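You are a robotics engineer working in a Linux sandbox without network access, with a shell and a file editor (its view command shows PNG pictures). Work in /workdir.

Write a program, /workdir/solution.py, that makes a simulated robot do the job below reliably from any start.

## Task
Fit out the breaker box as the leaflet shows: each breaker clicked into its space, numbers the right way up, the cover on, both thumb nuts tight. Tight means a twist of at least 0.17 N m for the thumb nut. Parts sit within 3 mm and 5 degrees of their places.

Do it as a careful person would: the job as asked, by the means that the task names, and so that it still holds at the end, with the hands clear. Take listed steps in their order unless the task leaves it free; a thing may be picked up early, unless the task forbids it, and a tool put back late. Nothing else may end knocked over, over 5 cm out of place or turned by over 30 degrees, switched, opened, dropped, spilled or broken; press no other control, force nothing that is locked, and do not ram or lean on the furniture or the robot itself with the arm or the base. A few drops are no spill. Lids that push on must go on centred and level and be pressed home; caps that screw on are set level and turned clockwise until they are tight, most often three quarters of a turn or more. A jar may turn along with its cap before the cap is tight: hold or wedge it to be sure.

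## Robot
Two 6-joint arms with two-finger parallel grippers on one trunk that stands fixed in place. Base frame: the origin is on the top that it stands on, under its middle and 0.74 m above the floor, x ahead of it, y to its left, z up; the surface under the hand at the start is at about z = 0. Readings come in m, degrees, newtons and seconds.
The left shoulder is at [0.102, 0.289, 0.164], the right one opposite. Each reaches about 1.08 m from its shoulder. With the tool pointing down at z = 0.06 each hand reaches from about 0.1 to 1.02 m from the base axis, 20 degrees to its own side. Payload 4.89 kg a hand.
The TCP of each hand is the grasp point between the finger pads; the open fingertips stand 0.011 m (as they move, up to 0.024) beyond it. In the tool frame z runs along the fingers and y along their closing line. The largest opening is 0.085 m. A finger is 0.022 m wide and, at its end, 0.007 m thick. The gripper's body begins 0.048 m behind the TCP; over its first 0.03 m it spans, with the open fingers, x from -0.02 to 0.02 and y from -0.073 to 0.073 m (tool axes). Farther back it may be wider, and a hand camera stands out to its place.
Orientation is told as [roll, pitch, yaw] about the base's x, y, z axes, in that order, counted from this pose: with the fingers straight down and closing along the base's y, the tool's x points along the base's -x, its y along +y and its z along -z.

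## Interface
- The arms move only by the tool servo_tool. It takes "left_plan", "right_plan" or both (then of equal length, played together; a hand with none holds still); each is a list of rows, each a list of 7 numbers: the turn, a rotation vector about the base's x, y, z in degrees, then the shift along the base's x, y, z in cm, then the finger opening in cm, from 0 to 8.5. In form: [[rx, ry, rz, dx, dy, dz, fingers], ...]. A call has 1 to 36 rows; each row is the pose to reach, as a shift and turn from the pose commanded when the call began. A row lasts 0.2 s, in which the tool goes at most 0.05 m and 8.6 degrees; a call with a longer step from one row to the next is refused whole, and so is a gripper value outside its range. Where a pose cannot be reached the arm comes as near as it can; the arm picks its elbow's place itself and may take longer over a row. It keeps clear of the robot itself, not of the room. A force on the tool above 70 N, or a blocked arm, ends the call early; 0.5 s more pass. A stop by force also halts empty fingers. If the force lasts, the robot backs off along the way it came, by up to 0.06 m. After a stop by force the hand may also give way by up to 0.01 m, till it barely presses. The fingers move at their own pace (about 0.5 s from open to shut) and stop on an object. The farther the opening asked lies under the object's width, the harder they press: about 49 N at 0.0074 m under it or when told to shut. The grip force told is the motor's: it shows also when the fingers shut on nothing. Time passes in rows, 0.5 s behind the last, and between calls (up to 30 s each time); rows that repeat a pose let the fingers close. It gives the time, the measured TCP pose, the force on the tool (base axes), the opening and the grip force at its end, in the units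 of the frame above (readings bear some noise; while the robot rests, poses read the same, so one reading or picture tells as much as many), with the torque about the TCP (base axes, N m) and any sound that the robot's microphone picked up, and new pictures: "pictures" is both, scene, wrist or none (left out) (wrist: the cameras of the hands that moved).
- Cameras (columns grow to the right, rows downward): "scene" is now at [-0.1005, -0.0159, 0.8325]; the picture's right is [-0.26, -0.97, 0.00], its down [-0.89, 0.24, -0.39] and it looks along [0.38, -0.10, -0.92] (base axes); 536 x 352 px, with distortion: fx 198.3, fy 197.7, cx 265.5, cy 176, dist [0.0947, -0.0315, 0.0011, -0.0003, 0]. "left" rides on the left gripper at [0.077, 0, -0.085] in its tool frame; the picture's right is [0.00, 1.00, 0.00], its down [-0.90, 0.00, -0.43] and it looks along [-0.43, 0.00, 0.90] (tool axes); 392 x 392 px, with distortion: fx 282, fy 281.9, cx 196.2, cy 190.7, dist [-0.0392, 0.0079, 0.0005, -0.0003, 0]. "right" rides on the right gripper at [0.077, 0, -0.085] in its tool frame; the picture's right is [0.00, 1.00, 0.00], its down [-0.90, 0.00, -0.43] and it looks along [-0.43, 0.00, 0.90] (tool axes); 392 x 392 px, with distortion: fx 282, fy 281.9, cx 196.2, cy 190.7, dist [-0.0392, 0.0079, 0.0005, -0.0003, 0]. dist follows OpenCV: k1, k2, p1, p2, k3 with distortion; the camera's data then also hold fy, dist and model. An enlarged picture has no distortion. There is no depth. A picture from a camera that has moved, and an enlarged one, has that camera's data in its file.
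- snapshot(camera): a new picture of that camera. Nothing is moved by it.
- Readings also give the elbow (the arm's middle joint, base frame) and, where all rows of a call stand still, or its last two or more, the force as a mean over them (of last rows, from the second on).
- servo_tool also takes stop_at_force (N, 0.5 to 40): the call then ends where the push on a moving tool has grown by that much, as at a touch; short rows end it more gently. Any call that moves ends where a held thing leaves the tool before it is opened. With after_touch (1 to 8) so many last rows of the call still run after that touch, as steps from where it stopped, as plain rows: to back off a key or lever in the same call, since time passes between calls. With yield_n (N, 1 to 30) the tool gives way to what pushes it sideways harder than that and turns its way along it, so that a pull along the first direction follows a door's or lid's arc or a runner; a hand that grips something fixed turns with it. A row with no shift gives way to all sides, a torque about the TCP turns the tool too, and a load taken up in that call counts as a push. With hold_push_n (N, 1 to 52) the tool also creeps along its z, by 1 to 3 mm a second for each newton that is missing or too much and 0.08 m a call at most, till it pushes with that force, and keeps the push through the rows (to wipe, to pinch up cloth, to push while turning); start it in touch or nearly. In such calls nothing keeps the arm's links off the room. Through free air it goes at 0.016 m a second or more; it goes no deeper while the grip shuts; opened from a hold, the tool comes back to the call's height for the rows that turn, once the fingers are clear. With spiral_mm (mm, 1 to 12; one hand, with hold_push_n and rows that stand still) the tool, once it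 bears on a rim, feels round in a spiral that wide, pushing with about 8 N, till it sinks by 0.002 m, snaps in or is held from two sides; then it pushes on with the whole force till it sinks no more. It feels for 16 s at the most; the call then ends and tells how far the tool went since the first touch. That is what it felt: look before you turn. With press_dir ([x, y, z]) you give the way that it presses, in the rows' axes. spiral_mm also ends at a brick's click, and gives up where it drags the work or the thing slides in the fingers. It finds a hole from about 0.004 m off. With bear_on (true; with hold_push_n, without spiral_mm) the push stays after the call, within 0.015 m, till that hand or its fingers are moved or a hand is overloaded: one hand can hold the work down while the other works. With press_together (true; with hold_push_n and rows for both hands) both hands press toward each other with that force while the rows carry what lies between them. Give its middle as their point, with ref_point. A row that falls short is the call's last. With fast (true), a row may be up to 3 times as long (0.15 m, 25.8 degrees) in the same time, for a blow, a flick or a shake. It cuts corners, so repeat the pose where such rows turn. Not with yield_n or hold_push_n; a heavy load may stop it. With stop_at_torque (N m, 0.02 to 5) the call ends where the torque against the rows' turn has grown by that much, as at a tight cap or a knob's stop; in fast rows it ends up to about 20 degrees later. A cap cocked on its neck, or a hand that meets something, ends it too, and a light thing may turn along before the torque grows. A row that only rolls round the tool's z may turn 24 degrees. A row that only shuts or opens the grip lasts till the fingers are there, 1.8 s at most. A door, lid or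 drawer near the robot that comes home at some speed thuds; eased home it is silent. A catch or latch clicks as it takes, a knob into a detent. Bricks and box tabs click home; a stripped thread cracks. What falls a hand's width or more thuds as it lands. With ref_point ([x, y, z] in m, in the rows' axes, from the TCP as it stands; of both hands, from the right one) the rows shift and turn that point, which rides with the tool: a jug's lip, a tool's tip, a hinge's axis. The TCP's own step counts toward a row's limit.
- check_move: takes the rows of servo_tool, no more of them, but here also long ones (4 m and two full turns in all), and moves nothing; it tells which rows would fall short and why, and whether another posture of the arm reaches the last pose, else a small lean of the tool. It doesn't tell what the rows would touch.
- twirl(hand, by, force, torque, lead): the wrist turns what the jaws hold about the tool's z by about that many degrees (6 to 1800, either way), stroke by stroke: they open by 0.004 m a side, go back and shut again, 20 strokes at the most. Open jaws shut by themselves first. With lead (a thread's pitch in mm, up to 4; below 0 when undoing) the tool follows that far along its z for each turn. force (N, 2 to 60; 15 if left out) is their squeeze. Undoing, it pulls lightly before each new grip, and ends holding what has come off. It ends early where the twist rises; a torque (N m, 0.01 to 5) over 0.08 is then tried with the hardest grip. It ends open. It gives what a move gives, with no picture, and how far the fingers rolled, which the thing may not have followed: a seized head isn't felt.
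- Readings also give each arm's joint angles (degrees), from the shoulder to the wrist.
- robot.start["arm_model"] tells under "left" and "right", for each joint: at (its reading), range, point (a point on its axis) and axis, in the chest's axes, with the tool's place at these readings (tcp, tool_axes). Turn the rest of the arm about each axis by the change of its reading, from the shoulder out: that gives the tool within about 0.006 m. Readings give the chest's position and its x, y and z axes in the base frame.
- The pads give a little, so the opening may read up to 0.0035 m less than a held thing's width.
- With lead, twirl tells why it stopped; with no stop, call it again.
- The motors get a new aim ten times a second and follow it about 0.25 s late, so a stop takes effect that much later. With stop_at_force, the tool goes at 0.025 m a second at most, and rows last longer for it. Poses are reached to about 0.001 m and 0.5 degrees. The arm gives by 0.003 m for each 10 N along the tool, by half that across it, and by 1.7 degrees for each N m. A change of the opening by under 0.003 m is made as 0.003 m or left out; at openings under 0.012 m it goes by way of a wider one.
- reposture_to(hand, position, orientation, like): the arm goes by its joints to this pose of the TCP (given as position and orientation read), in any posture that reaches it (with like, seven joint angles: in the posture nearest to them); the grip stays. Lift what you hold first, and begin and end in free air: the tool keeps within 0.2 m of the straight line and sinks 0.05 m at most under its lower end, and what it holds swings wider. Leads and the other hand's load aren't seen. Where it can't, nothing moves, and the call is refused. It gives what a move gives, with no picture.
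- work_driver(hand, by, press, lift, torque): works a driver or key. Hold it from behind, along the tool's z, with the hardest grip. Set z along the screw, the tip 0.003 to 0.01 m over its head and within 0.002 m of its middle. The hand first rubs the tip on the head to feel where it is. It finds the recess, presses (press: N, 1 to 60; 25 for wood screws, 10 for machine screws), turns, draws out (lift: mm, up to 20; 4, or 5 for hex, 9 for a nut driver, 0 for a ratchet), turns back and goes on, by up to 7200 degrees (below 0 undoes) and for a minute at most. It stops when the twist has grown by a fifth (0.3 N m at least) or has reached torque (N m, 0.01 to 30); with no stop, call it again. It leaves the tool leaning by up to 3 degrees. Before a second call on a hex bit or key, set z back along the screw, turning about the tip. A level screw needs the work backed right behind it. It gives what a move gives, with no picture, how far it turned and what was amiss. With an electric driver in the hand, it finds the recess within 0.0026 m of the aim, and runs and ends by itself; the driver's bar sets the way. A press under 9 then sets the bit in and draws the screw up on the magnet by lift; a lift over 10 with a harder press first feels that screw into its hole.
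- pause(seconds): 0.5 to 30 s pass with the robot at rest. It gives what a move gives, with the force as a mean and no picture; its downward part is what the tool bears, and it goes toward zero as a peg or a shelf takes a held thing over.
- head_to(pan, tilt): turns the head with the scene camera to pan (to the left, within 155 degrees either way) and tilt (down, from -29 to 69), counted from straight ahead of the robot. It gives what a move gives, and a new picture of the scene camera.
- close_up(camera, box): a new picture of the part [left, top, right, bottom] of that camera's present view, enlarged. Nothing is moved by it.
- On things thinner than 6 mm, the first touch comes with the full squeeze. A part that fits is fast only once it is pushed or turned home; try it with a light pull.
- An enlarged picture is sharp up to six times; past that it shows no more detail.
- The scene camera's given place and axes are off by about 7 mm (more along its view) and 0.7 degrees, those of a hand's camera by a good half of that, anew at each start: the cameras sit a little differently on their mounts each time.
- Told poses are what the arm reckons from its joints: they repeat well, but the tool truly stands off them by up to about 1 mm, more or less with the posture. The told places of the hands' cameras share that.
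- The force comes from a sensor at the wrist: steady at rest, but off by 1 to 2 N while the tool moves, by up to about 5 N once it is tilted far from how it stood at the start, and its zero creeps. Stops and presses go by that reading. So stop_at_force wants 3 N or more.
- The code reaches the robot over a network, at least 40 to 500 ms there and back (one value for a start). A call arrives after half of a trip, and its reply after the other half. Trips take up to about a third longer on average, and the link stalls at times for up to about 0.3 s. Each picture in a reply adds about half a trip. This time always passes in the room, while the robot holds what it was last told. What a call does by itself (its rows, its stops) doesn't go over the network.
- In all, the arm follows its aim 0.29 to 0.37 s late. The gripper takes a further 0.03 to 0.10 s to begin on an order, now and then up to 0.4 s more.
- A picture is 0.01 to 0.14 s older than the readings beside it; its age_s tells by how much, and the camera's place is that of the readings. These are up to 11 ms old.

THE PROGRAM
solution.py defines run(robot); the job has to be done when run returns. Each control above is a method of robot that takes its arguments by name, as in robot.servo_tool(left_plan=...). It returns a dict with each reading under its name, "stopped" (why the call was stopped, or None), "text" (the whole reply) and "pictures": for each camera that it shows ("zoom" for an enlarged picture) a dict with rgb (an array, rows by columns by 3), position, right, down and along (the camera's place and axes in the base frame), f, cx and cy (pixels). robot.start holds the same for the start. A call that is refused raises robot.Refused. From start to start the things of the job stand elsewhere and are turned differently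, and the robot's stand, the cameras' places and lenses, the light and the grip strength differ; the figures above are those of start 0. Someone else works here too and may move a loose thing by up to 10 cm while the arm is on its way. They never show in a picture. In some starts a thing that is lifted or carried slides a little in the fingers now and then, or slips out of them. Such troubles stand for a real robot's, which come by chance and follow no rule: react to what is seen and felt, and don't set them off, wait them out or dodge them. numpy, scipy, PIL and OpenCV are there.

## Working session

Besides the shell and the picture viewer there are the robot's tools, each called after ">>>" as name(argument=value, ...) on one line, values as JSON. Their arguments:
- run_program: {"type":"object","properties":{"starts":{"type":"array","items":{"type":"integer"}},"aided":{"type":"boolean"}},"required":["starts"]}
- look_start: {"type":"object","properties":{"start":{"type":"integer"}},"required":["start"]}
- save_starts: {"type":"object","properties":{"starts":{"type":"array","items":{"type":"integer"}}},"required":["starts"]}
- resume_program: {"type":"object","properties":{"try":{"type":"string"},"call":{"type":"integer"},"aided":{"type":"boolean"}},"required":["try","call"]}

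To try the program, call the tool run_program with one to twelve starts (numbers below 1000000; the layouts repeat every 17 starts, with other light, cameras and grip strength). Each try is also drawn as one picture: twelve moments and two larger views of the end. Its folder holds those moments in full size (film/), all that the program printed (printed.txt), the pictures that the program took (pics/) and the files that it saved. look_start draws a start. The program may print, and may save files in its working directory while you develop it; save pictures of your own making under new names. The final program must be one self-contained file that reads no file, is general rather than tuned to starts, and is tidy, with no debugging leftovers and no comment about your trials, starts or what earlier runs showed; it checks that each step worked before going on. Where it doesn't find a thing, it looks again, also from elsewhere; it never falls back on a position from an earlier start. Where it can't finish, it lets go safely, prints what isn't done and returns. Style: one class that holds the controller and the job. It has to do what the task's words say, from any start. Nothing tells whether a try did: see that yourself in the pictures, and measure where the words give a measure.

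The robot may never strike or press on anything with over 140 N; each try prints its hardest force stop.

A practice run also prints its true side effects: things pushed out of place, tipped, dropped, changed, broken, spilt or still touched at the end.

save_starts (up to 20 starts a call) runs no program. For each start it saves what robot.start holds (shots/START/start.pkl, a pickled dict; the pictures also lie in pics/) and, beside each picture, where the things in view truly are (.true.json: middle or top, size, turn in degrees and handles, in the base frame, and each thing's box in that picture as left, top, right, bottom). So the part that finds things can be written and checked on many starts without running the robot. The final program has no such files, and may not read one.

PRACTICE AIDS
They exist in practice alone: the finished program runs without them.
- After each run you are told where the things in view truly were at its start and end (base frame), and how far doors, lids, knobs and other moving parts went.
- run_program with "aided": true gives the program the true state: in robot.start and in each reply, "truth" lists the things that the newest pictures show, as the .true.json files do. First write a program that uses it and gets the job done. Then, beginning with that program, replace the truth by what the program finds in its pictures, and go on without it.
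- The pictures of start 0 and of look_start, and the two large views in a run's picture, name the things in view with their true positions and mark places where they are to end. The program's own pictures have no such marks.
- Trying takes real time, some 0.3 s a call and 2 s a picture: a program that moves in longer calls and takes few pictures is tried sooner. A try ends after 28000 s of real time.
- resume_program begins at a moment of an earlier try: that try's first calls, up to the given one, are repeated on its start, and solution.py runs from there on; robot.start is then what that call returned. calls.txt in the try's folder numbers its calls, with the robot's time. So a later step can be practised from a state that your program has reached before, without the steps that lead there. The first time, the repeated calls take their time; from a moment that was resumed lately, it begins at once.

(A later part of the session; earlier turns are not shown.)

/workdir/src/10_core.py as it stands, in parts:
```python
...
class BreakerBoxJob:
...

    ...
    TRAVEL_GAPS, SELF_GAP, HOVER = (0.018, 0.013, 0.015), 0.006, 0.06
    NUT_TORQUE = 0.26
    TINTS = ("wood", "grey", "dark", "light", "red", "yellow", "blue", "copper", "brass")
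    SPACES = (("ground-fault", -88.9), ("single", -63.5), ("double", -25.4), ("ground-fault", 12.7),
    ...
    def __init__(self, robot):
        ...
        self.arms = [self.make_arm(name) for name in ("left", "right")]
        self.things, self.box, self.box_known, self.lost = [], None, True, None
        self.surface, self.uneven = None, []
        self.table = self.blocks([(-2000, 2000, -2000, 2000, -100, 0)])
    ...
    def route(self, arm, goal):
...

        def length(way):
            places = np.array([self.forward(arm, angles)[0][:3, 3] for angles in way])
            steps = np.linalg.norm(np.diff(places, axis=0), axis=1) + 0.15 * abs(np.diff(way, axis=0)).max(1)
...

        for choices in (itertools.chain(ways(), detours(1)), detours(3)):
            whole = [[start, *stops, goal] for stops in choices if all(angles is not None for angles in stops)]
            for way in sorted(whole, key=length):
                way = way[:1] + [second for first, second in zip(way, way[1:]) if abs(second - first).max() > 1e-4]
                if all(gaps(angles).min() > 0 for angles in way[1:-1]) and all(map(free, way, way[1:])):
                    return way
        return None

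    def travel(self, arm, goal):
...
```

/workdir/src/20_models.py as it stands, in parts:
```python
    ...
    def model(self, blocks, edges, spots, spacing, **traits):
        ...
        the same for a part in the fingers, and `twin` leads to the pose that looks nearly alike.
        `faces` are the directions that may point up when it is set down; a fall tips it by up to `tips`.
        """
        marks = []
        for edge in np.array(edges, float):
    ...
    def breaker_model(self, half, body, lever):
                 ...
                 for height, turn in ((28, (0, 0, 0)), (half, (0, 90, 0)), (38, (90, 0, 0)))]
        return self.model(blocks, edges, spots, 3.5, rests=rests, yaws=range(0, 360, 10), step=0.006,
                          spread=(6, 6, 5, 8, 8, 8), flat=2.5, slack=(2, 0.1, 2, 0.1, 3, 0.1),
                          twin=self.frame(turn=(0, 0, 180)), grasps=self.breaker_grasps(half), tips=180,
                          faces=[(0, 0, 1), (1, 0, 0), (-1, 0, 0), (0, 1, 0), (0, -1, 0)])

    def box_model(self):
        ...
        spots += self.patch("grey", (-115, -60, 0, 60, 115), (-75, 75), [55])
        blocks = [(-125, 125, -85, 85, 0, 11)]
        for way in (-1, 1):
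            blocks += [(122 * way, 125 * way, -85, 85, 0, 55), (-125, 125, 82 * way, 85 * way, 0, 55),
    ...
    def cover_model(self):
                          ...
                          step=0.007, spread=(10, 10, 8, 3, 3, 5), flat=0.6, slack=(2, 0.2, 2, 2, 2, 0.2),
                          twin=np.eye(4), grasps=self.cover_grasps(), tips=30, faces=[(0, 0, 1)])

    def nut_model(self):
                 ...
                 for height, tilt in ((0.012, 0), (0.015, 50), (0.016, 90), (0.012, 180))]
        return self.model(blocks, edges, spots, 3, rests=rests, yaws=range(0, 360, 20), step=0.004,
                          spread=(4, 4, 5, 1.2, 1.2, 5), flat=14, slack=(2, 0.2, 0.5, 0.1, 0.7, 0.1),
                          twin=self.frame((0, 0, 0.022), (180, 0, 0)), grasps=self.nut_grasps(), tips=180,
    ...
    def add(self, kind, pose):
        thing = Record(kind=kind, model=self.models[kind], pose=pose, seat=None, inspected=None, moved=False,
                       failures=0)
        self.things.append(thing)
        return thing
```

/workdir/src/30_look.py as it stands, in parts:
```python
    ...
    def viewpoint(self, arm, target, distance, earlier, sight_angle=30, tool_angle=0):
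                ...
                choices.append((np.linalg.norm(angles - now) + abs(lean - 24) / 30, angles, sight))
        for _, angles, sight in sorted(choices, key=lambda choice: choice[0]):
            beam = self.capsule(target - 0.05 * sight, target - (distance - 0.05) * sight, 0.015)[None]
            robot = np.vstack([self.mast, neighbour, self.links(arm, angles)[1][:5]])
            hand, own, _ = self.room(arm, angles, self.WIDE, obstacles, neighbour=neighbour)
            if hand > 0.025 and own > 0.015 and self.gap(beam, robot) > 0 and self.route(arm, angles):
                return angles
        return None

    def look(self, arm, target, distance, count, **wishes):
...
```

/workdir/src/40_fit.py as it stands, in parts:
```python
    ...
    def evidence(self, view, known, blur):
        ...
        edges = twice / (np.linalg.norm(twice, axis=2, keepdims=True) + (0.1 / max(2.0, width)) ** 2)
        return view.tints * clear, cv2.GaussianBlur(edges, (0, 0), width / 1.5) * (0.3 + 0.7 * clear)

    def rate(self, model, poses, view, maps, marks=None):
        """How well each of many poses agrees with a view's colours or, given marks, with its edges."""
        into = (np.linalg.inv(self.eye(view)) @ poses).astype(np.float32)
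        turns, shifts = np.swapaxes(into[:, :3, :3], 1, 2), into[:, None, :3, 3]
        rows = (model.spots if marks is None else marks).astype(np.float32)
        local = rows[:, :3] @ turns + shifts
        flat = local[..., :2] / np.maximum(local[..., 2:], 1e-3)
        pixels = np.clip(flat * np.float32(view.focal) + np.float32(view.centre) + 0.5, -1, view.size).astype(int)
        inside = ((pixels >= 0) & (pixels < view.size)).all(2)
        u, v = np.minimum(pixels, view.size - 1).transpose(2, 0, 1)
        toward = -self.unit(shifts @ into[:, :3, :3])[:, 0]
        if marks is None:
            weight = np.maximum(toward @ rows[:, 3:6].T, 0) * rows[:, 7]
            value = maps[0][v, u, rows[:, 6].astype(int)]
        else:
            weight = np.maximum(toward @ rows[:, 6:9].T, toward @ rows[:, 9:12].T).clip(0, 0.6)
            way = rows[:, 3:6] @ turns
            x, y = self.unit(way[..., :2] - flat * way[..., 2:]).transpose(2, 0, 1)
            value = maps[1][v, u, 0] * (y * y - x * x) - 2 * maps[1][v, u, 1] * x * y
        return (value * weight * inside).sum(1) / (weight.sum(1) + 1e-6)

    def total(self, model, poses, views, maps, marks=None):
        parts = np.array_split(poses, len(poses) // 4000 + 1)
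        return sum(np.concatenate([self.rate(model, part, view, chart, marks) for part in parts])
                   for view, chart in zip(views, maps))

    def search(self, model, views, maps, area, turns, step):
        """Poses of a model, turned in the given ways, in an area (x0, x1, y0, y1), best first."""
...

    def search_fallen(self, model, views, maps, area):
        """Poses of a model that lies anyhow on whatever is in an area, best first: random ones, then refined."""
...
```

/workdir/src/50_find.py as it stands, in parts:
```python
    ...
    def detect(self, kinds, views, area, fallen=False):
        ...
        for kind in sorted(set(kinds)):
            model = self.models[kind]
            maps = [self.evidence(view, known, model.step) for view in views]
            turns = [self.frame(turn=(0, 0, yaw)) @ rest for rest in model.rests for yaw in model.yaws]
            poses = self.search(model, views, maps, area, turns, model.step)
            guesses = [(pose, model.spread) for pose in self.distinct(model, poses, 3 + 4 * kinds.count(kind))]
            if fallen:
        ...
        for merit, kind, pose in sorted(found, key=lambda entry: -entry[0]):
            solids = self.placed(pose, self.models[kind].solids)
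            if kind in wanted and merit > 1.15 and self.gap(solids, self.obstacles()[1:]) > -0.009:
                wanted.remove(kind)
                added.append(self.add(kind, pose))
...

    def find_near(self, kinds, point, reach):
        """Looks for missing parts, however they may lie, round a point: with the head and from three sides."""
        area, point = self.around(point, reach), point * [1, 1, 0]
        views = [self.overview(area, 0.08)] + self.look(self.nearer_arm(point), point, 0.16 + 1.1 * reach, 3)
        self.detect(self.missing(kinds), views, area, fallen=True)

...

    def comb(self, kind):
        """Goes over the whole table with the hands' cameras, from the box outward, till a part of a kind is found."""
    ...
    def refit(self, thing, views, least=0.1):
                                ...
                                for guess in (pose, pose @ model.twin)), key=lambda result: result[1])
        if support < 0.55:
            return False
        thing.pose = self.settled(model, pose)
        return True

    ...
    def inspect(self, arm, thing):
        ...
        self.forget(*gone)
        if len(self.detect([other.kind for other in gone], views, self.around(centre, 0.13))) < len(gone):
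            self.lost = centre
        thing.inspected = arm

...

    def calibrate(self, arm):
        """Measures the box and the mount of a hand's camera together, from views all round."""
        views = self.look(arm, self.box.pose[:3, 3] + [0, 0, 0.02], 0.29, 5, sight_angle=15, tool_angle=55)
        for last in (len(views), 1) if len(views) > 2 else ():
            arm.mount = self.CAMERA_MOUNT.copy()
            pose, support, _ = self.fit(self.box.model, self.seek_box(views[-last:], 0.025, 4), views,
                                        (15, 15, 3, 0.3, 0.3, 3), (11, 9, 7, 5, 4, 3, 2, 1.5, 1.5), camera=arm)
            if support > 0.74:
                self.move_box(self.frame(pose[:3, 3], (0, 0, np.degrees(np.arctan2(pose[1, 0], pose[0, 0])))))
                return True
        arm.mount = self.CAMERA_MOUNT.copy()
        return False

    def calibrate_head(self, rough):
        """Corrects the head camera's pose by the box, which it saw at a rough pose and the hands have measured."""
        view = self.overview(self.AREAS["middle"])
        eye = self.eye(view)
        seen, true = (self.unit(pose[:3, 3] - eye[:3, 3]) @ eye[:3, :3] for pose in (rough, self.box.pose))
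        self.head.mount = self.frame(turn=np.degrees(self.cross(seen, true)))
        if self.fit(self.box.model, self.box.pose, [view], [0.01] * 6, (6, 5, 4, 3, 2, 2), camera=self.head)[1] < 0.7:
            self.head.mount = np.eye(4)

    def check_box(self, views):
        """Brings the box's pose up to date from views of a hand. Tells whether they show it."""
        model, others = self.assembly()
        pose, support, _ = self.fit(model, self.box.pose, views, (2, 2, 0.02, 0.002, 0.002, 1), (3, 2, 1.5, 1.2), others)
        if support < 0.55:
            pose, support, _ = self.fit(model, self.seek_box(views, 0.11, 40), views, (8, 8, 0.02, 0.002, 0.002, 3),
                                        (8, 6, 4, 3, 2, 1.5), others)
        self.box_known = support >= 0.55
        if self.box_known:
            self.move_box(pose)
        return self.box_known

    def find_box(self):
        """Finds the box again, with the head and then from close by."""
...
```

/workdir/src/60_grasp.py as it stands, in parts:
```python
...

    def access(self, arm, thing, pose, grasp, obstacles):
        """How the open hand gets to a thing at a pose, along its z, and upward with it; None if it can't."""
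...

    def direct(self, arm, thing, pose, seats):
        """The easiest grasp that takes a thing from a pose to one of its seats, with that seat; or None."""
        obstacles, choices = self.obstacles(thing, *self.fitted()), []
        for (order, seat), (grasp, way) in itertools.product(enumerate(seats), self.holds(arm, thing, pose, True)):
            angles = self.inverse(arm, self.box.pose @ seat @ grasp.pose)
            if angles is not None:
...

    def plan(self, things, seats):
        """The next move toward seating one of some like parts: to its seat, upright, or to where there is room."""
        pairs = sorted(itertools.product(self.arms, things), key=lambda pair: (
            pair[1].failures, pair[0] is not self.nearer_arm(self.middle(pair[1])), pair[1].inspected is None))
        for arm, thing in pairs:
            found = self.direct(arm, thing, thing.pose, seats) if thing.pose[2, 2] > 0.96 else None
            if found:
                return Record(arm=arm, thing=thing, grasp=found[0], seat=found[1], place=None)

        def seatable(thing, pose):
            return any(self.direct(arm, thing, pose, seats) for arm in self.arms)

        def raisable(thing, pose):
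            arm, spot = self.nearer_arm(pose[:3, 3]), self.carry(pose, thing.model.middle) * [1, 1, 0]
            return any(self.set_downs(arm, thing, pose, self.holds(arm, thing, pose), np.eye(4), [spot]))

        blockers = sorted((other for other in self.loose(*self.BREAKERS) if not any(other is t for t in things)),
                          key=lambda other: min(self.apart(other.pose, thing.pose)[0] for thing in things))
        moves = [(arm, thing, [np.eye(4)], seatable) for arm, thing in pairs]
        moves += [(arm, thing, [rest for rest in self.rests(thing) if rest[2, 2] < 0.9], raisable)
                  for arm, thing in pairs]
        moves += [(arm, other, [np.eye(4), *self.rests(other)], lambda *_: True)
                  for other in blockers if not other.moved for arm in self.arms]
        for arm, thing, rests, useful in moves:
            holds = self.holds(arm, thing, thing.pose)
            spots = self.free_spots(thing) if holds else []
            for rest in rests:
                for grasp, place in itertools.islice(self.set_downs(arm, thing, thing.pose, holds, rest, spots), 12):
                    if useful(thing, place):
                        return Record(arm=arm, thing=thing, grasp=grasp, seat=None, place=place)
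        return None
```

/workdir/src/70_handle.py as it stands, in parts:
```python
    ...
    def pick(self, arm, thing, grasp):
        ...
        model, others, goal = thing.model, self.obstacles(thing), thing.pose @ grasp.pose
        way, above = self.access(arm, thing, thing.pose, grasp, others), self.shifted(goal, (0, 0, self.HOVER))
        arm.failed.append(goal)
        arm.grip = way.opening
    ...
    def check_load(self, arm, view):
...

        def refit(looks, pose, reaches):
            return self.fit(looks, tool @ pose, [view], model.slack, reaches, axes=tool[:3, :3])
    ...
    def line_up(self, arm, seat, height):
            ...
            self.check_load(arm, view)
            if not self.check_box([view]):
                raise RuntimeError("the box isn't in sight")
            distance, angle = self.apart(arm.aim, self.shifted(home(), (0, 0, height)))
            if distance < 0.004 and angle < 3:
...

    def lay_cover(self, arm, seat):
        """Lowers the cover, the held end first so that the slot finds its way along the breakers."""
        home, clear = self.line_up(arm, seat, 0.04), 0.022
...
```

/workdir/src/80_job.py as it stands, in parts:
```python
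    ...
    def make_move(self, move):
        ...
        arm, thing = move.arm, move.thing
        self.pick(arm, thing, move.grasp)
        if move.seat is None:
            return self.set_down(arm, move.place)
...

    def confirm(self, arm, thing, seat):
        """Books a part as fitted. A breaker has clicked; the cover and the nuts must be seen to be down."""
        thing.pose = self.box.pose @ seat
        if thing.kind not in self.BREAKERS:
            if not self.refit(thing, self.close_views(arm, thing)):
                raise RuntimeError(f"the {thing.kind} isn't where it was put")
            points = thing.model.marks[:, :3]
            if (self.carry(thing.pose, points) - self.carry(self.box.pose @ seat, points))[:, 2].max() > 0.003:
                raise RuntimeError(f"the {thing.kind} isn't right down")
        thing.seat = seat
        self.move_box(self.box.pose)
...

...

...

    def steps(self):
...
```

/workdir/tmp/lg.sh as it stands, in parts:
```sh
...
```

View /workdir/tmp/a.png

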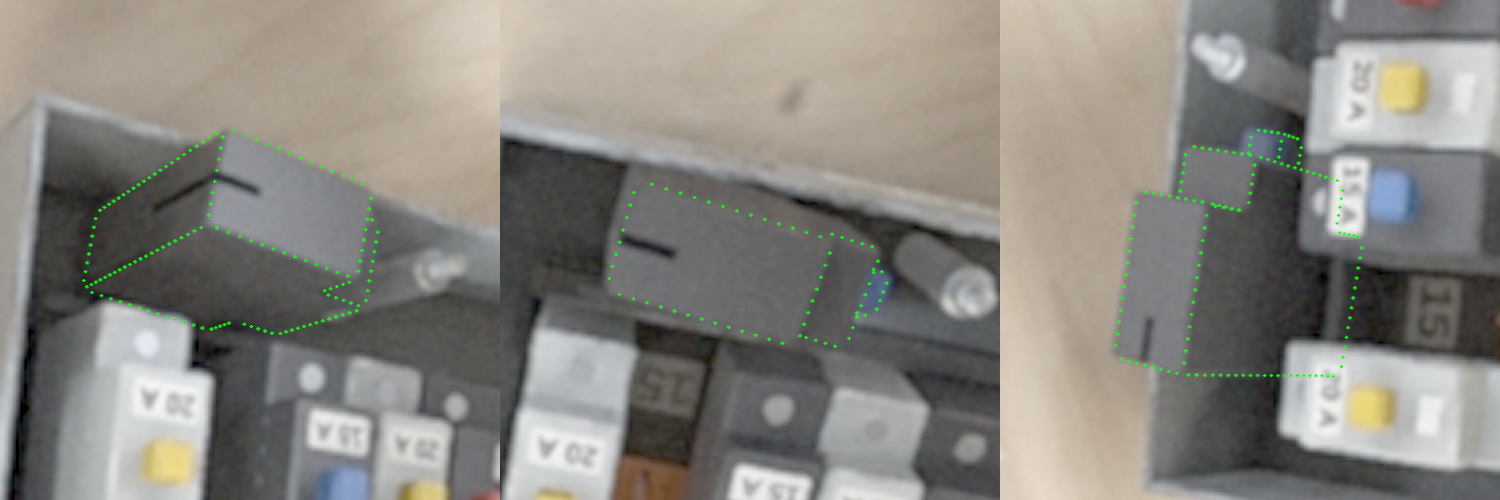

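```bash
cd /workdir && cat tmp/sub.py && cp -r src tmp/src_v2 && cat > tmp/ed1.py <<'E'
from sub import *
# ---- faster rating
sub('40_fit.py','''        return view.tints * clear, cv2.GaussianBlur(edges, (0, 0), width / 1.5) * (0.3 + 0.7 * clear)
''','''        edges = cv2.GaussianBlur(edges, (0, 0), width / 1.5) * (0.3 + 0.7 * clear)
        return [np.pad(chart.transpose(2, 0, 1), ((0, 0), (1, 1), (1, 1))).astype(np.float32, order="C")
                for chart in (view.tints * clear, edges)]
''')
between('40_fit.py','    def rate(self','    def search(self','''    def rate(self, model, poses, view, maps, marks=None):
        """How well each of many poses agrees with a view's colours or, given marks, with its edges."""
        rows = (model.spots if marks is None else marks).astype(np.float32).T
        into = np.tensordot(np.linalg.inv(self.eye(view))[:3], poses, (1, 1)).astype(np.float32)
        turns, shifts = np.ascontiguousarray(into[..., :3]), into[..., 3:]
        x, y, z = turns @ rows[:3] + shifts
        z = np.maximum(z, 1e-3)
        x, y = x / z, y / z
        u, v = (np.clip(flat * np.float32(view.focal) + np.float32(centre + 1.5), 0, int(size) + 1).astype(np.int32)
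                for flat, centre, size in zip((x, y), view.centre, view.size))
        pixels, toward = v * maps[0].shape[2] + u, -self.unit((turns * shifts).sum(0))
        if marks is None:
            weight = np.maximum(toward @ rows[3:6], 0) * rows[7]
            value = maps[0].take(pixels + rows[6].astype(np.int32) * maps[0][0].size)
        else:
            weight = np.maximum(toward @ rows[6:9], toward @ rows[9:12]).clip(0, 0.6)
            right, down, ahead = turns @ rows[3:6]
            x, y = right - x * ahead, down - y * ahead
            value = ((maps[1][0].take(pixels) * (y * y - x * x) - 2 * maps[1][1].take(pixels) * x * y)
                     / (x * x + y * y + 1e-9))
        return np.einsum("ij,ij->i", value, weight) / (weight.sum(1) + 1e-6)

    def total(self, model, poses, views, maps, marks=None):
        return np.concatenate([sum(self.rate(model, part, *seen, marks) for seen in zip(views, maps))
                               for part in np.array_split(poses, len(poses) // 500 + 1)])

''')
between('40_fit.py','    def search_fallen(self',None,'''    def tumbles(self, model, count):
        """Random turns of a fallen thing; many have an edge or a face level."""
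        angles = self.random.uniform(0, 360, (count, 3))
        angles[:, 1] = np.degrees(np.arccos(self.random.uniform(np.cos(np.radians(model.tips)), 1, count)))
        angles = np.where(self.random.uniform(size=(count, 3)) < (0.6, 0.4, 0), 90 * np.round(angles / 90), angles)
        return Rotation.from_euler("zxz", angles, degrees=True).as_matrix()

    def search_fallen(self, model, views, maps, area):
        """Poses of a model that lies anyhow on whatever is in an area, best first: random ones, then refined."""
        def poses_of(turns, middles):
            poses = np.tile(np.eye(4), (len(turns), 1, 1))
            poses[:, :3, :3], poses[:, :3, 3] = turns, middles - turns @ model.middle
            return poses

        def score(poses):
            return self.total(model, poses, views, maps) + 3 * self.total(model, poses, views, maps, marks)

        marks, tumbles, kept = model.marks[::len(model.marks) // 70 + 1], self.tumbles(model, 40000), []
        low, high = np.array(area[::2]), np.array(area[1::2])
        relief = self.heights(low - 0.16, tuple(((high - low + 0.33) / 0.005).astype(int)), 0.005)
        feet = (marks[::2, :3] - model.middle) @ np.swapaxes(tumbles, 1, 2)
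        strides = np.array([relief.shape[1], 1])
        footprints = np.round(0.8 * feet[..., :2] / 0.005).astype(int) @ strides
        places = self.random.uniform(low, high, (len(tumbles), 2))
        for _ in range(24):
            cells = np.round((places - low + 0.16) / 0.005).astype(int) @ strides
            middles = np.column_stack([places, (relief.take(cells[:, None] + footprints) - feet[..., 2]).max(1)])
            poses = poses_of(tumbles, middles)
            likely = np.argsort(-self.total(model, poses, views, maps))[:8000]
            best = likely[np.argsort(-score(poses[likely]))[:150]]
            kept.append((tumbles[best], middles[best]))
            places = np.vstack([places[best].repeat(100, 0), self.random.uniform(low, high, (25000, 2))])
            places = self.random.permutation(np.clip(self.random.normal(places, 0.01), low, high))
        turns, middles = map(np.concatenate, zip(*kept))
        for width in (1, 0.7, 0.5, 0.35, 0.25, 0.2):
            steps = self.random.normal(0, width, (len(turns), 50, 6)) * (np.arange(50) > 0)[:, None]
            reach = min(0.25, 0.01 / np.linalg.norm(marks[:, :3] - model.middle, axis=1).mean())
            turns = Rotation.from_rotvec(reach * steps[..., 3:].reshape(-1, 3)).as_matrix() @ turns.repeat(50, 0)
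            middles = (middles[:, None] + model.step * steps[..., :3]).reshape(-1, 3)
            scores = score(poses_of(turns, middles)).reshape(-1, 50)
            order = np.argsort(-scores.max(1))[:int(0.65 * len(scores))]
            best = 50 * order + scores.argmax(1)[order]
            turns, middles = turns[best], middles[best]
        return poses_of(turns, middles)
''')
sub('20_models.py','''        blocks = [(-125, 125, -85, 85, 0, 11)]
''','''        blocks = [(-125, 125, -85, 85, 0, 3), (-110, 110, -45, 45, 0, 11)]
''')
E
cd tmp && python ed1.py; cd ..; python build.py; cat > tmp/e6.py <<'E'
# fallen-search bench
from e_plan import *
import re
def cases(pat):
    out=[]
    for run in sorted(glob.glob(pat)):
        for l in open(run+'/log.txt'):
            m=re.search(r"FALLEN (\[.*?\]) (\[.*?\]) cpu \d+ \d+ v (\[.*?\]) (\[.*\])",l)
            if m: out.append((run,*[eval(g) for g in m.groups()]))
    return out
def bench(c,seed=0):
    run,kinds,area,ids,old=c; j=loadv(run,ids[-1]); j.random=np.random.default_rng(seed); vs=[view(j,run,i,True) for i in ids]
    t0=time.time(); r=j.detect(kinds,vs,np.array(area),True); dt=time.time()-t0
    T=[t for v in vs for t in v.truth]; s=''
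    for t in r:
        d=min([np.linalg.norm(j.middle(t)-x['centre']) for x in T if t.kind.split('-')[0] in x['name']]+[1])
        s+=' %s@%s tilt %.0f m%.2f err %.0f'%(t.kind,(j.middle(t)*1000).round(),np.degrees(np.arccos(t.pose[2,2].clip(-1,1))),t.merit,d*1000)
    print(run[5:],ids[0],'%.0fs'%dt,s,'| old',[o[o.index('@'):] for o in old],flush=True)
if __name__=='__main__':
    C=cases('runs/02*'); want=sys.argv[1:]
    for w in want:
        s,i=w.split(':'); bench([c for c in C if c[0].endswith(s if '_' in s else 'start'+s) and c[3][0]==int(i)][0])
E
export PYTHONPATH=$PYTHONPATH:/workdir/tmp OMP_NUM_THREADS=1; (python tmp/e6.py 22:231 22:237 22:247 33:95 > tmp/o1.txt 2>&1 &  python tmp/e6.py 23:29 23:45 32:178 28:120 > tmp/o2.txt 2>&1; wait); cat tmp/o1.txt tmp/o2.txt
```

```text
def sub(f,a,b):
    f='/workdir/src/'+f; s=open(f).read(); assert s.count(a)==1,(f,a,s.count(a)); open(f,'w').write(s.replace(a,b))
def between(f,a,b,new):
    f='/workdir/src/'+f; s=open(f).read(); assert s.count(a)==1,(f,a,s.count(a)); i=s.index(a); k=s.index(b,i+1) if b else len(s); open(f,'w').write(s[:i]+new+s[k:])
1674 lines
021_start22 231 22s  single@[224. -68.  41.] tilt 90 m1.56 err 1 | old ['@[276.5, -113.6, 49.2] tilt 153 m1.21']
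021_start22 237 17s  single@[224. -68.  41.] tilt 90 m1.61 err 0 | old []
021_start22 247 19s  single@[224. -68.  41.] tilt 90 m1.46 err 0 | old []
021_start33 95 16s  ground-fault@[ 300. -111.   37.] tilt 95 m1.49 err 1 | old ['@[300.2, -110.8, 37.5] tilt 95 m1.55']
021_start23 29 20s  double@[ 319. -108.   46.] tilt 152 m1.20 err 534 | old ['@[286.2, -101.5, 57.5] tilt 175 m1.16']
021_start23 45 19s  double@[223. -91.  45.] tilt 171 m1.19 err 551 | old ['@[222.1, -90.5, 44.7] tilt 172 m1.22']
021_start32 178 15s  nut@[289. -63.  70.] tilt 90 m1.25 err 1 | old ['@[289.1, -62.4, 73.3] tilt 142 m1.32']
021_start28 120 21s  single@[317. 111.  76.] tilt 33 m1.60 err 1 | old ['@[316.7, 110.8, 76.4] tilt 33 m1.61']
```

```bash
cd /workdir && cat > tmp/e7.py <<'E'
from e6 import *
import job
orig=BreakerBoxJob.settled
C=cases('runs/02*'); seen={}
for c in C:
    k=c[0]; seen[k]=seen.get(k,0)+1
    if seen[k]>(14 if k.endswith(('33','32','22')) else 8): continue
    run,kinds,area,ids,old=c; j=loadv(run,ids[-1]); vs=[view(j,run,i,True) for i in ids]
    known=j.obstacles(); r=j.detect(kinds,vs,np.array(area),True); T=[t for v in vs for t in v.truth]; s=''
    for t in r:
        d=min([np.linalg.norm(j.middle(t)-x['centre']) for x in T if t.kind.split('-')[0] in x['name']]+[1])
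        sup=j.fit(t.model,t.pose,vs,t.model.spread,[t.model.step*300],known)[1]
        s+=' %s tilt %.0f m%.2f sup %.2f err %.0f'%(t.kind[:3],np.degrees(np.arccos(t.pose[2,2].clip(-1,1))),t.merit,sup,d*1000)
    print(run[14:],ids[0],s,'| old',[o[o.index('tilt')+5:] for o in old],flush=True)
E
export PYTHONPATH=$PYTHONPATH:/workdir/tmp OMP_NUM_THREADS=1; nohup python tmp/e7.py > tmp/o7.txt 2>&1 &
sleep 1
```

```text
(no output)
```

```bash
cd /workdir && cat > tmp/ed2.py <<'E'
from sub import *
# ---- route
sub('10_core.py','''        def length(way):
''','''        def roomy(angles):
            return angles is not None and (gaps(angles) >= least).all()

        def length(way):
''')
sub('10_core.py','''        for choices in (itertools.chain(ways(), detours(1)), detours(3)):
''','''        least = np.clip(np.minimum(gaps(start), gaps(goal)) - 0.002, 0.001, self.TRAVEL_GAPS)
        for choices in (itertools.chain(ways(), detours(1)), detours(3)):
''')
sub('10_core.py','''                if all(gaps(angles).min() > 0 for angles in way[1:-1]) and all(map(free, way, way[1:])):
                    return way
        return None
''','''                if all(map(roomy, way[1:-1])) and all(map(free, way, way[1:])):
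                    return way
        return self.explore(arm, start, goal, roomy, free)

    def explore(self, arm, start, goal, roomy, free):
        """Grows free ways from both ends toward random postures till two can be joined, then cuts the corners."""
        trees = [[start]], [[goal]]
        for turn in range(1000):
            aim = self.random.normal(start + self.random.uniform(0, 1, 6) * (goal - start), 0.45)
            branch = min(trees[turn % 2], key=lambda way: np.linalg.norm(way[-1] - aim))
            stride = self.random.uniform(0.1, 0.5) * self.unit(aim - branch[-1])
            pose = self.forward(arm, branch[-1] + stride)[0]
            step = self.inverse(arm, pose) if pose[2, 2] < -0.2 and pose[2, 3] < 0.4 else None
            if not roomy(step) or not free(branch[-1], step):
                continue
            trees[turn % 2].append(branch + [step])
            other = min(trees[1 - turn % 2], key=lambda way: np.linalg.norm(way[-1] - step))
            if free(step, other[-1]):
                stops = other + [step] + branch[::-1] if turn % 2 else branch + [step] + other[::-1]
                way = [stops.pop(0)]
                while stops:
                    skip = next((k for k in range(len(stops) - 1, 0, -1) if free(way[-1], stops[k])), 0)
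                    way, stops = way + [stops[skip]], stops[skip + 1:]
                return way
        return None
''')
sub('30_look.py','''        for _, angles, sight in sorted(choices, key=lambda choice: choice[0]):
            beam = self.capsule(target - 0.05 * sight, target - (distance - 0.05) * sight, 0.015)[None]
            robot = np.vstack([self.mast, neighbour, self.links(arm, angles)[1][:5]])
            hand, own, _ = self.room(arm, angles, self.WIDE, obstacles, neighbour=neighbour)
            if hand > 0.025 and own > 0.015 and self.gap(beam, robot) > 0 and self.route(arm, angles):
                return angles
        return None
''','''
        def clear(angles, sight):
            beam = self.capsule(target - 0.05 * sight, target - (distance - 0.05) * sight, 0.015)[None]
            robot = np.vstack([self.mast, neighbour, self.links(arm, angles)[1][:5]])
            hand, own, _ = self.room(arm, angles, self.WIDE, obstacles, neighbour=neighbour)
            return hand > 0.025 and own > 0.015 and self.gap(beam, robot) > 0

        good = (angles for _, angles, sight in sorted(choices, key=lambda choice: choice[0]) if clear(angles, sight))
        return next((angles for angles in itertools.islice(good, 4) if self.route(arm, angles)), None)
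''')
# ---- models: handles
sub('20_models.py','''        `faces` are the directions that may point up when it is set down; a fall tips it by up to `tips`.
''','''        `faces` are the directions that may point up when it is set down; a fall tips it by up to `tips`.
        `handles` are cuboids (centre, turn, half sizes) that can be pinched along their own y.
''')
sub('20_models.py','''        return self.model(blocks, edges, spots, 3.5, rests=rests, yaws=range(0, 360, 10), step=0.006,
''','''        handles = [((0, 0, 22.5), (0, 0, 0), (half, 38, 22.5)), ((0, 0, 52.5), (0, 0, 0), (half, 22, 7.5)),
                   ((0, 0, 22.5), (0, 0, 90), (38, half, 22.5)), ((0, 0, 30), (0, 0, 90), (22, half, 30)),
                   *(((0, y, 22.5), (90, 0, 0), (half, 22.5, 8)) for y in (-30, 30))]
        return self.model(blocks, edges, spots, 3.5, rests=rests, yaws=range(0, 360, 10), step=0.006,
''')
sub('20_models.py','''                          faces=[(0, 0, 1), (1, 0, 0), (-1, 0, 0), (0, 1, 0), (0, -1, 0)])
''','''                          faces=[(0, 0, 1), (1, 0, 0), (-1, 0, 0), (0, 1, 0), (0, -1, 0)], handles=handles)
''')
sub('20_models.py','''grasps=self.cover_grasps(), tips=30, faces=[(0, 0, 1)])
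''','''grasps=self.cover_grasps(), tips=40, faces=[(0, 0, 1)],
                          handles=[((x, 0, 14), (0, 0, 90), (30, 1.5, 12)) for x in (-123.5, 123.5)])
''')
sub('20_models.py','''        return self.model(blocks, edges, spots, 3, rests=rests, yaws=range(0, 360, 20), step=0.004,
''','''        handles = [((0, 0, 11), (0, 0, spin), (4, 12.5, 5)) for spin in range(0, 180, 15)]
        handles += [((0, 0, 8), (90, 0, 0), (6, 8, 6))] * 3
        return self.model(blocks, edges, spots, 3, rests=rests, yaws=range(0, 360, 20), step=0.004, handles=handles,
''')
sub('20_models.py','''        thing = Record(kind=kind, model=self.models[kind], pose=pose, seat=None, inspected=None, moved=False,
                       failures=0)
''','''        thing = Record(kind=kind, model=self.models[kind], pose=pose, seat=None, inspected=None, sure=False,
                       moved=False, failures=0)
''')
# ---- find
sub('50_find.py','''            solids = self.placed(pose, self.models[kind].solids)
            if kind in wanted and merit > 1.15 and self.gap(solids, self.obstacles()[1:]) > -0.009:
''','''            model = self.models[kind]
            solids, middle = self.placed(pose, model.solids), self.carry(pose, model.middle)
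            taken = any(np.linalg.norm(self.middle(thing) - middle) < 0.018 for thing in self.loose())
            if kind in wanted and merit > 1.15 and not taken and self.gap(solids, self.obstacles()[1:]) > -0.009:
''')
between('50_find.py','    def comb(self','    def refit(','''    def search_order(self, start):
        """Where to look for a missing part, in turn: everywhere with the head (None), then round these points."""
        grid = np.array(list(itertools.product((0.02, 0.28, 0.54), np.linspace(-0.52, 0.52, 5), [0])))
        return [None, *sorted([self.box.pose[:3, 3], *grid], key=lambda point: np.linalg.norm(point - start))]

    def search_on(self, kind):
        """Takes the next step in the search for a part."""
        if not self.unsearched:
            raise LookupError(f"no {kind} is to be seen")
        point = self.unsearched.pop(0)
        if point is None:
            self.find([kind])
        else:
            self.find_near([kind], point)

''')
sub('50_find.py','''    def find_near(self, kinds, point, reach):
''','''    def find_near(self, kinds, point):
''')
sub('50_find.py','''        area, point = self.around(point, reach), point * [1, 1, 0]
        views = [self.overview(area, 0.08)] + self.look(self.nearer_arm(point), point, 0.16 + 1.1 * reach, 3)
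''','''        area, point = self.around(point, 0.16), point * [1, 1, 0]
        views = [self.overview(area, 0.08)] + self.look(self.nearer_arm(point), point, 0.335, 3)
''')
sub('50_find.py','''        if support < 0.55:
            return False
        thing.pose = self.settled(model, pose)
''','''        if support < 0.5:
            return False
        thing.pose, thing.sure = self.settled(model, pose), True
''')
sub('50_find.py','''        if len(self.detect([other.kind for other in gone], views, self.around(centre, 0.13))) < len(gone):
            self.lost = centre
''','''        found = self.detect([other.kind for other in gone], views, self.around(centre, 0.13))
        if len(found) < sum(other.sure for other in gone):
            self.lost = centre
''')
between('50_find.py','    def calibrate(self','    def calibrate_head(','''    def calibrate(self, arm):
        """Measures the box and the mount of a hand's camera together, from views all round."""
        def measure(guess):
            arm.mount = self.CAMERA_MOUNT.copy()
            pose, support, _ = self.fit(self.box.model, guess, views, (15, 15, 3, 0.3, 0.3, 3),
                                        (11, 9, 7, 5, 4, 3, 2, 1.5, 1.5), camera=arm)
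            return support, pose, arm.mount

        views = self.look(arm, self.box.pose[:3, 3] + [0, 0, 0.02], 0.29, 5, sight_angle=15, tool_angle=55)
        if len(views) < 3:
            return False
        guesses = [self.seek_box(some, 0.025, 4) for some in (views, views[-1:])]
        support, pose, mount = max((measure(guess @ self.frame(turn=(0, 0, yaw)))
                                    for guess in guesses for yaw in (0, 180)), key=lambda result: result[0])
        arm.mount = mount if support > 0.6 else self.CAMERA_MOUNT.copy()
        if support > 0.6:
            self.move_box(self.frame(pose[:3, 3], (0, 0, np.degrees(np.arctan2(pose[1, 0], pose[0, 0])))))
        return support > 0.6

''')
between('50_find.py','    def check_box(self','    def find_box(','''    def check_box(self, views):
        """Brings the box's pose up to date from views of a hand. Tells whether they show it."""
        model, others = self.assembly()
        best = self.fit(model, self.box.pose, views, (2, 2, 0.02, 0.002, 0.002, 1), (3, 2, 1.5, 1.2), others)
        if best[1] < 0.55:
            best = max(best, self.fit(model, self.seek_box(views, 0.11, 40), views, (8, 8, 0.02, 0.002, 0.002, 3),
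                                      (8, 6, 4, 3, 2, 1.5, 1.2), others), key=lambda result: result[1])
        self.box_known = best[1] > 0.45
        if self.box_known:
            self.move_box(best[0])
        return self.box_known

''')
# ---- grasps
between('60_grasp.py','    def access(self','    def direct(self','''    def pinches(self, thing):
        """Further grasps for a thing that lies awkwardly: some part of the pads on any two opposite faces."""
        model, obstacles, choices = thing.model, self.obstacles(thing), []
        pad = np.array(list(itertools.product(range(-10, 11, 2), [0], range(1, 20, 2))))
        for number in self.random.integers(len(model.handles), size=20000):
            centre, turn, half = map(np.array, model.handles[number])
            tip, lean = self.random.uniform(-9 - half, 9 + half) * [1, 0, 1], (0, self.random.uniform(-180, 180), 0)
            points, handle = self.carry(self.frame(tip, lean), pad), self.frame(centre / 1000, turn)
            touched = points[(abs(points) <= half).all(1)] / 1000
            share = len(touched) / min(70, half[0] * half[2])
            grasp = self.grasp(tip, lean, 0, 2 * half[1], 0)
            pose = handle @ grasp.pose
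            if share < 0.25 or (thing.pose @ pose)[2, 2] > -0.35:
                continue
            gap = self.gap(self.placed(thing.pose @ pose, self.gripper(grasp.width + 0.008)), obstacles, 0.006)
            if gap > 0.002 and self.gap(self.placed(pose, self.gripper(grasp.width + 0.003)), model.solids) > 0.0005:
                lever = np.linalg.norm(self.carry(handle, touched.mean(0)) - model.middle)
                choices.append((1 - min(share, 1) + 10 * lever, gap, pose, grasp.width))
        return [Record(pose=pose @ self.frame(turn=(0, 0, spin)), width=width, cost=cost, home=False)
                for cost, _, pose, width in sorted(choices, key=lambda choice: choice[0] - 75 * choice[1])[:200]
                for spin in (0, 180)]

    def lift(self, arm, thing, tool, grasp, obstacles):
        """How high a thing can be lifted once it is gripped, with the posture there; None if it can't."""
        neighbour, held = self.parked_body(self.other(arm)), self.placed(np.linalg.inv(grasp.pose), thing.model.solids)
        for height in (self.HOVER, 0.03):
            above = self.inverse(arm, self.shifted(tool, (0, 0, height)))
            if above is not None and abs(above - self.inverse(arm, tool)).max() < 1:
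                hand, own, _ = self.room(arm, above, grasp.width, obstacles, neighbour=neighbour)
                load = self.room(arm, above, grasp.width, self.table, held, neighbour)[2]
                if min(hand, load) > 0.002 and own > self.SELF_GAP:
                    return Record(height=height, above=above, tight=own)
        return None

    def access(self, arm, thing, pose, grasp, obstacles):
        """How the open hand gets to a thing at a pose, along its z, and upward with it; None if it can't."""
        tool, width = pose @ grasp.pose, grasp.width
        if tool[2, 2] > -0.35:
            return None
        postures = [self.inverse(arm, tool @ self.frame((0, 0, -back))) for back in (0, 0.02, self.HOVER)]
        strikes = sum((np.array(self.apart(tool, failed)) < (0.015, 20)).all() for failed in arm.failed)
        if strikes > 1 or any(angles is None for angles in postures) or np.ptp(postures, axis=0).max() > 1:
            return None
        neighbour = self.parked_body(self.other(arm))
        for spare in (0.016, 0.008):
            opening, least, tight = min(self.WIDE, width + spare), 0.008, 0.015
            for angles, span in zip(postures + postures[:1], (opening, opening, opening, width)):
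                hand, own, _ = self.room(arm, angles, span, obstacles, neighbour=neighbour)
                least, tight = min(least, hand), min(tight, own)
                if tight < self.SELF_GAP:
                    return None
                if least < 0.002:
                    break
            else:
                way = self.lift(arm, thing, tool, grasp, obstacles)
                if way:
                    way.opening, way.hover = opening, postures[2]
                    way.cost = (0.6 - 75 * min(least, (opening - width) / 2) + 12 * (0.015 - min(tight, way.tight))
                                + 12 * (self.HOVER - way.height) + 0.3 * strikes)
                return way
        return None

    def holds(self, arm, thing, pose, grasps):
        """Those of the grasps by which an arm can take a thing at a pose, best first, each with its access."""
        obstacles, now, choices = self.obstacles(thing), self.angles(arm), []
        for grasp in grasps:
            way = self.access(arm, thing, pose, grasp, obstacles)
            if way:
                effort = 0.03 * np.linalg.norm(way.hover - now) + 0.5 * (1 + (pose @ grasp.pose)[2, 2])
                choices.append((grasp.cost + way.cost + effort, grasp, way))
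        return [choice[1:] for choice in sorted(choices, key=lambda choice: choice[0])]

''')
sub('60_grasp.py','''        for (order, seat), (grasp, way) in itertools.product(enumerate(seats), self.holds(arm, thing, pose, True)):
''','''        holds = self.holds(arm, thing, pose, [grasp for grasp in thing.model.grasps if grasp.home])
        for (order, seat), (grasp, way) in itertools.product(enumerate(seats), holds):
''')
between('60_grasp.py','    def plan(self',None,'''    def plan(self, things, seats):
        """The next move toward seating one of some like parts: to its seat, upright, or to where there is room."""
        pairs = sorted(itertools.product(self.arms, things), key=lambda pair: (
            pair[1].failures, pair[0] is not self.nearer_arm(self.middle(pair[1])), pair[1].inspected is None))
        for arm, thing in pairs:
            level = thing.pose[2, 2] > 0.96 or thing.kind == "cover"
            found = self.direct(arm, thing, thing.pose, seats) if level else None
            if found:
                return Record(arm=arm, thing=thing, grasp=found[0], seat=found[1], place=None)
        for arm, thing, grasps, rests, useful in self.side_steps(pairs, seats):
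            holds = self.holds(arm, thing, thing.pose, grasps)
            spots = self.free_spots(thing) if holds else []
            for rest in rests:
                for grasp, place in itertools.islice(self.set_downs(arm, thing, thing.pose, holds, rest, spots), 12):
                    if useful is None or useful(thing, place):
                        return Record(arm=arm, thing=thing, grasp=grasp, seat=None, place=place)
        return None

    def side_steps(self, pairs, seats):
        """Yields the moves to try when no part can go straight to its seat, each with a test of where it may end.

        A part is stood upright, or laid where it can be stood up; a neighbour is moved; a part is taken anyhow.
        """
        def seatable(thing, pose):
            return any(self.direct(arm, thing, pose, seats) for arm in self.arms)

        def raisable(thing, pose):
            arm, spot = self.nearer_arm(pose[:3, 3]), self.carry(pose, thing.model.middle) * [1, 1, 0]
            holds = self.holds(arm, thing, pose, thing.model.grasps)
            return any(self.set_downs(arm, thing, pose, holds, np.eye(4), [spot]))

        def distance(other):
            return min(np.linalg.norm(self.middle(other) - self.middle(thing)) for _, thing in pairs)

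        for arm, thing in pairs:
            yield arm, thing, thing.model.grasps, [np.eye(4)], seatable
        for arm, thing in pairs:
            yield arm, thing, thing.model.grasps, [rest for rest in self.rests(thing) if rest[2, 2] < 0.9], raisable
        for other, arm in itertools.product(sorted(self.loose(*self.BREAKERS), key=distance), self.arms):
            if 0 < distance(other) < 0.17 and not other.moved:
                yield arm, other, other.model.grasps, [np.eye(4), *self.rests(other)], None
        for arm, thing in pairs:
            yield arm, thing, thing.model.grasps + self.pinches(thing), [np.eye(4), *self.rests(thing)], None
''')
# ---- handling
sub('70_handle.py','''        way, above = self.access(arm, thing, thing.pose, grasp, others), self.shifted(goal, (0, 0, self.HOVER))
''','''        way = self.access(arm, thing, thing.pose, grasp, others)
        above = self.shifted(goal, (0, 0, way.height))
''')
sub('70_handle.py','''            if not self.check_box([view]):
                raise RuntimeError("the box isn't in sight")
            distance, angle''','''            if arm.load.thing.kind != "cover" and not self.check_box([view]):
                raise RuntimeError("the box isn't in sight")
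            distance, angle''')
sub('70_handle.py','''    def lay_cover(self, arm, seat):
''','''    def preview(self, arm, tool):
        """Measures the box from where the hand will stand with the cover, which then hides most of it."""
        arm.grip = self.WIDE
        self.travel(arm, self.inverse(arm, self.shifted(tool, (0, 0, 0.04))))
        if not self.check_box([self.picture(arm)]):
            raise RuntimeError("the box isn't in sight")

    def lay_cover(self, arm, seat):
''')
sub('80_job.py','''        self.pick(arm, thing, move.grasp)
''','''        if thing.kind == "cover" and move.seat is not None and not self.on_box(thing):
            self.preview(arm, self.box.pose @ move.seat @ move.grasp.pose)
        self.pick(arm, thing, move.grasp)
''')
between('80_job.py','    def confirm(self','    def attempt(','''    def confirm(self, arm, thing, seat):
        """Books a part as fitted. A breaker has clicked and a nut is tight; the cover must be seen to be down."""
        thing.pose = self.box.pose @ seat
        if thing.kind == "cover":
            if not self.refit(thing, self.close_views(arm, thing)):
                raise RuntimeError("the cover isn't where it was put")
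            points = thing.model.marks[:, :3]
            if (self.carry(thing.pose, points) - self.carry(self.box.pose @ seat, points))[:, 2].max() > 0.003:
                raise RuntimeError("the cover isn't right down")
        thing.seat = seat
        self.move_box(self.box.pose)
        if thing.kind in self.BREAKERS:
            self.check_box([self.picture(arm)])

''')
between('80_job.py','    def advance(self','    def steps(','''    def on_box(self, thing):
        """Whether some of a thing lies in the box or over it."""
        points = self.carry(np.linalg.inv(self.box.pose) @ thing.pose, thing.model.marks[:, :3])
        return (abs(points[:, :2]) < (0.122, 0.082)).all(1).any()

    def advance(self, kind, seats):
        """Does the next thing toward seating a part: looks for it, looks at it closely, or moves something.

        What has fallen into the box is taken out first.
        """
        if not self.box_known:
            self.find_box()
        if self.lost is not None:
            self.find_near(self.PARTS, self.lost)
            self.unsearched, self.lost = self.search_order(self.lost), None
        things = [thing for thing in self.loose() if self.on_box(thing)][:1] or self.loose(kind)
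        if not things:
            return self.search_on(kind)
        move = self.plan(things, seats if things[0].kind == kind else [])
        unseen = [thing for thing in things if thing.inspected is None]
        if move is None and not unseen:
            self.lost = self.middle(things[0])
            self.forget(things[0])
            raise RuntimeError(f"no hand can take hold of the {things[0].kind}")
        if move is None:
            self.inspect(self.nearer_arm(self.middle(unseen[0])), unseen[0])
        elif move.thing.inspected is not move.arm:
            self.inspect(move.arm, move.thing)
        else:
            move.thing.inspected, move.thing.failures = None, move.thing.failures + 1
            self.make_move(move)
            move.thing.failures -= 1

    def install(self, kind, seats):
        """Fits one part of a kind into one of the given seats, moving it or its neighbours first where need be."""
        count, patience = len(self.fitted()), 100
        self.unsearched = self.search_order(self.box.pose[:3, 3])
        while len(self.fitted()) == count:
            if patience < 0 or self.state["time_s"] > self.TIME_LIMIT:
                raise LookupError(f"no way was found to bring the {kind} to its place")
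            patience -= 1
            if not self.attempt(self.advance, kind, seats):
                patience -= 5
                self.recover()

''')
sub('10_core.py','''    NUT_TORQUE = 0.26
''','''    NUT_TORQUE, TIME_LIMIT = 0.26, 5000
''')
sub('10_core.py','''        self.things, self.box, self.box_known, self.lost = [], None, True, None
''','''        self.things, self.box, self.box_known = [], None, True
        self.lost, self.unsearched = None, []
''')
E
cd tmp && python ed2.py; cd ..; python build.py; cat tmp/o7.txt | cut -c1-150
```

```text
1791 lines
17 49  gro tilt 0 m1.31 sup 0.65 err 1 | old ['0 m1.30']
17 86  sin tilt 90 m1.52 sup 0.78 err 2 | old ['90 m1.58']
17 141  nut tilt 0 m1.73 sup 0.72 err 1 | old ['0 m1.72']
19 28  dou tilt 0 m1.51 sup 0.68 err 1 | old ['0 m1.51']
19 87  sin tilt 90 m1.48 sup 0.72 err 1 | old ['90 m1.54']
20 34  | old []
```

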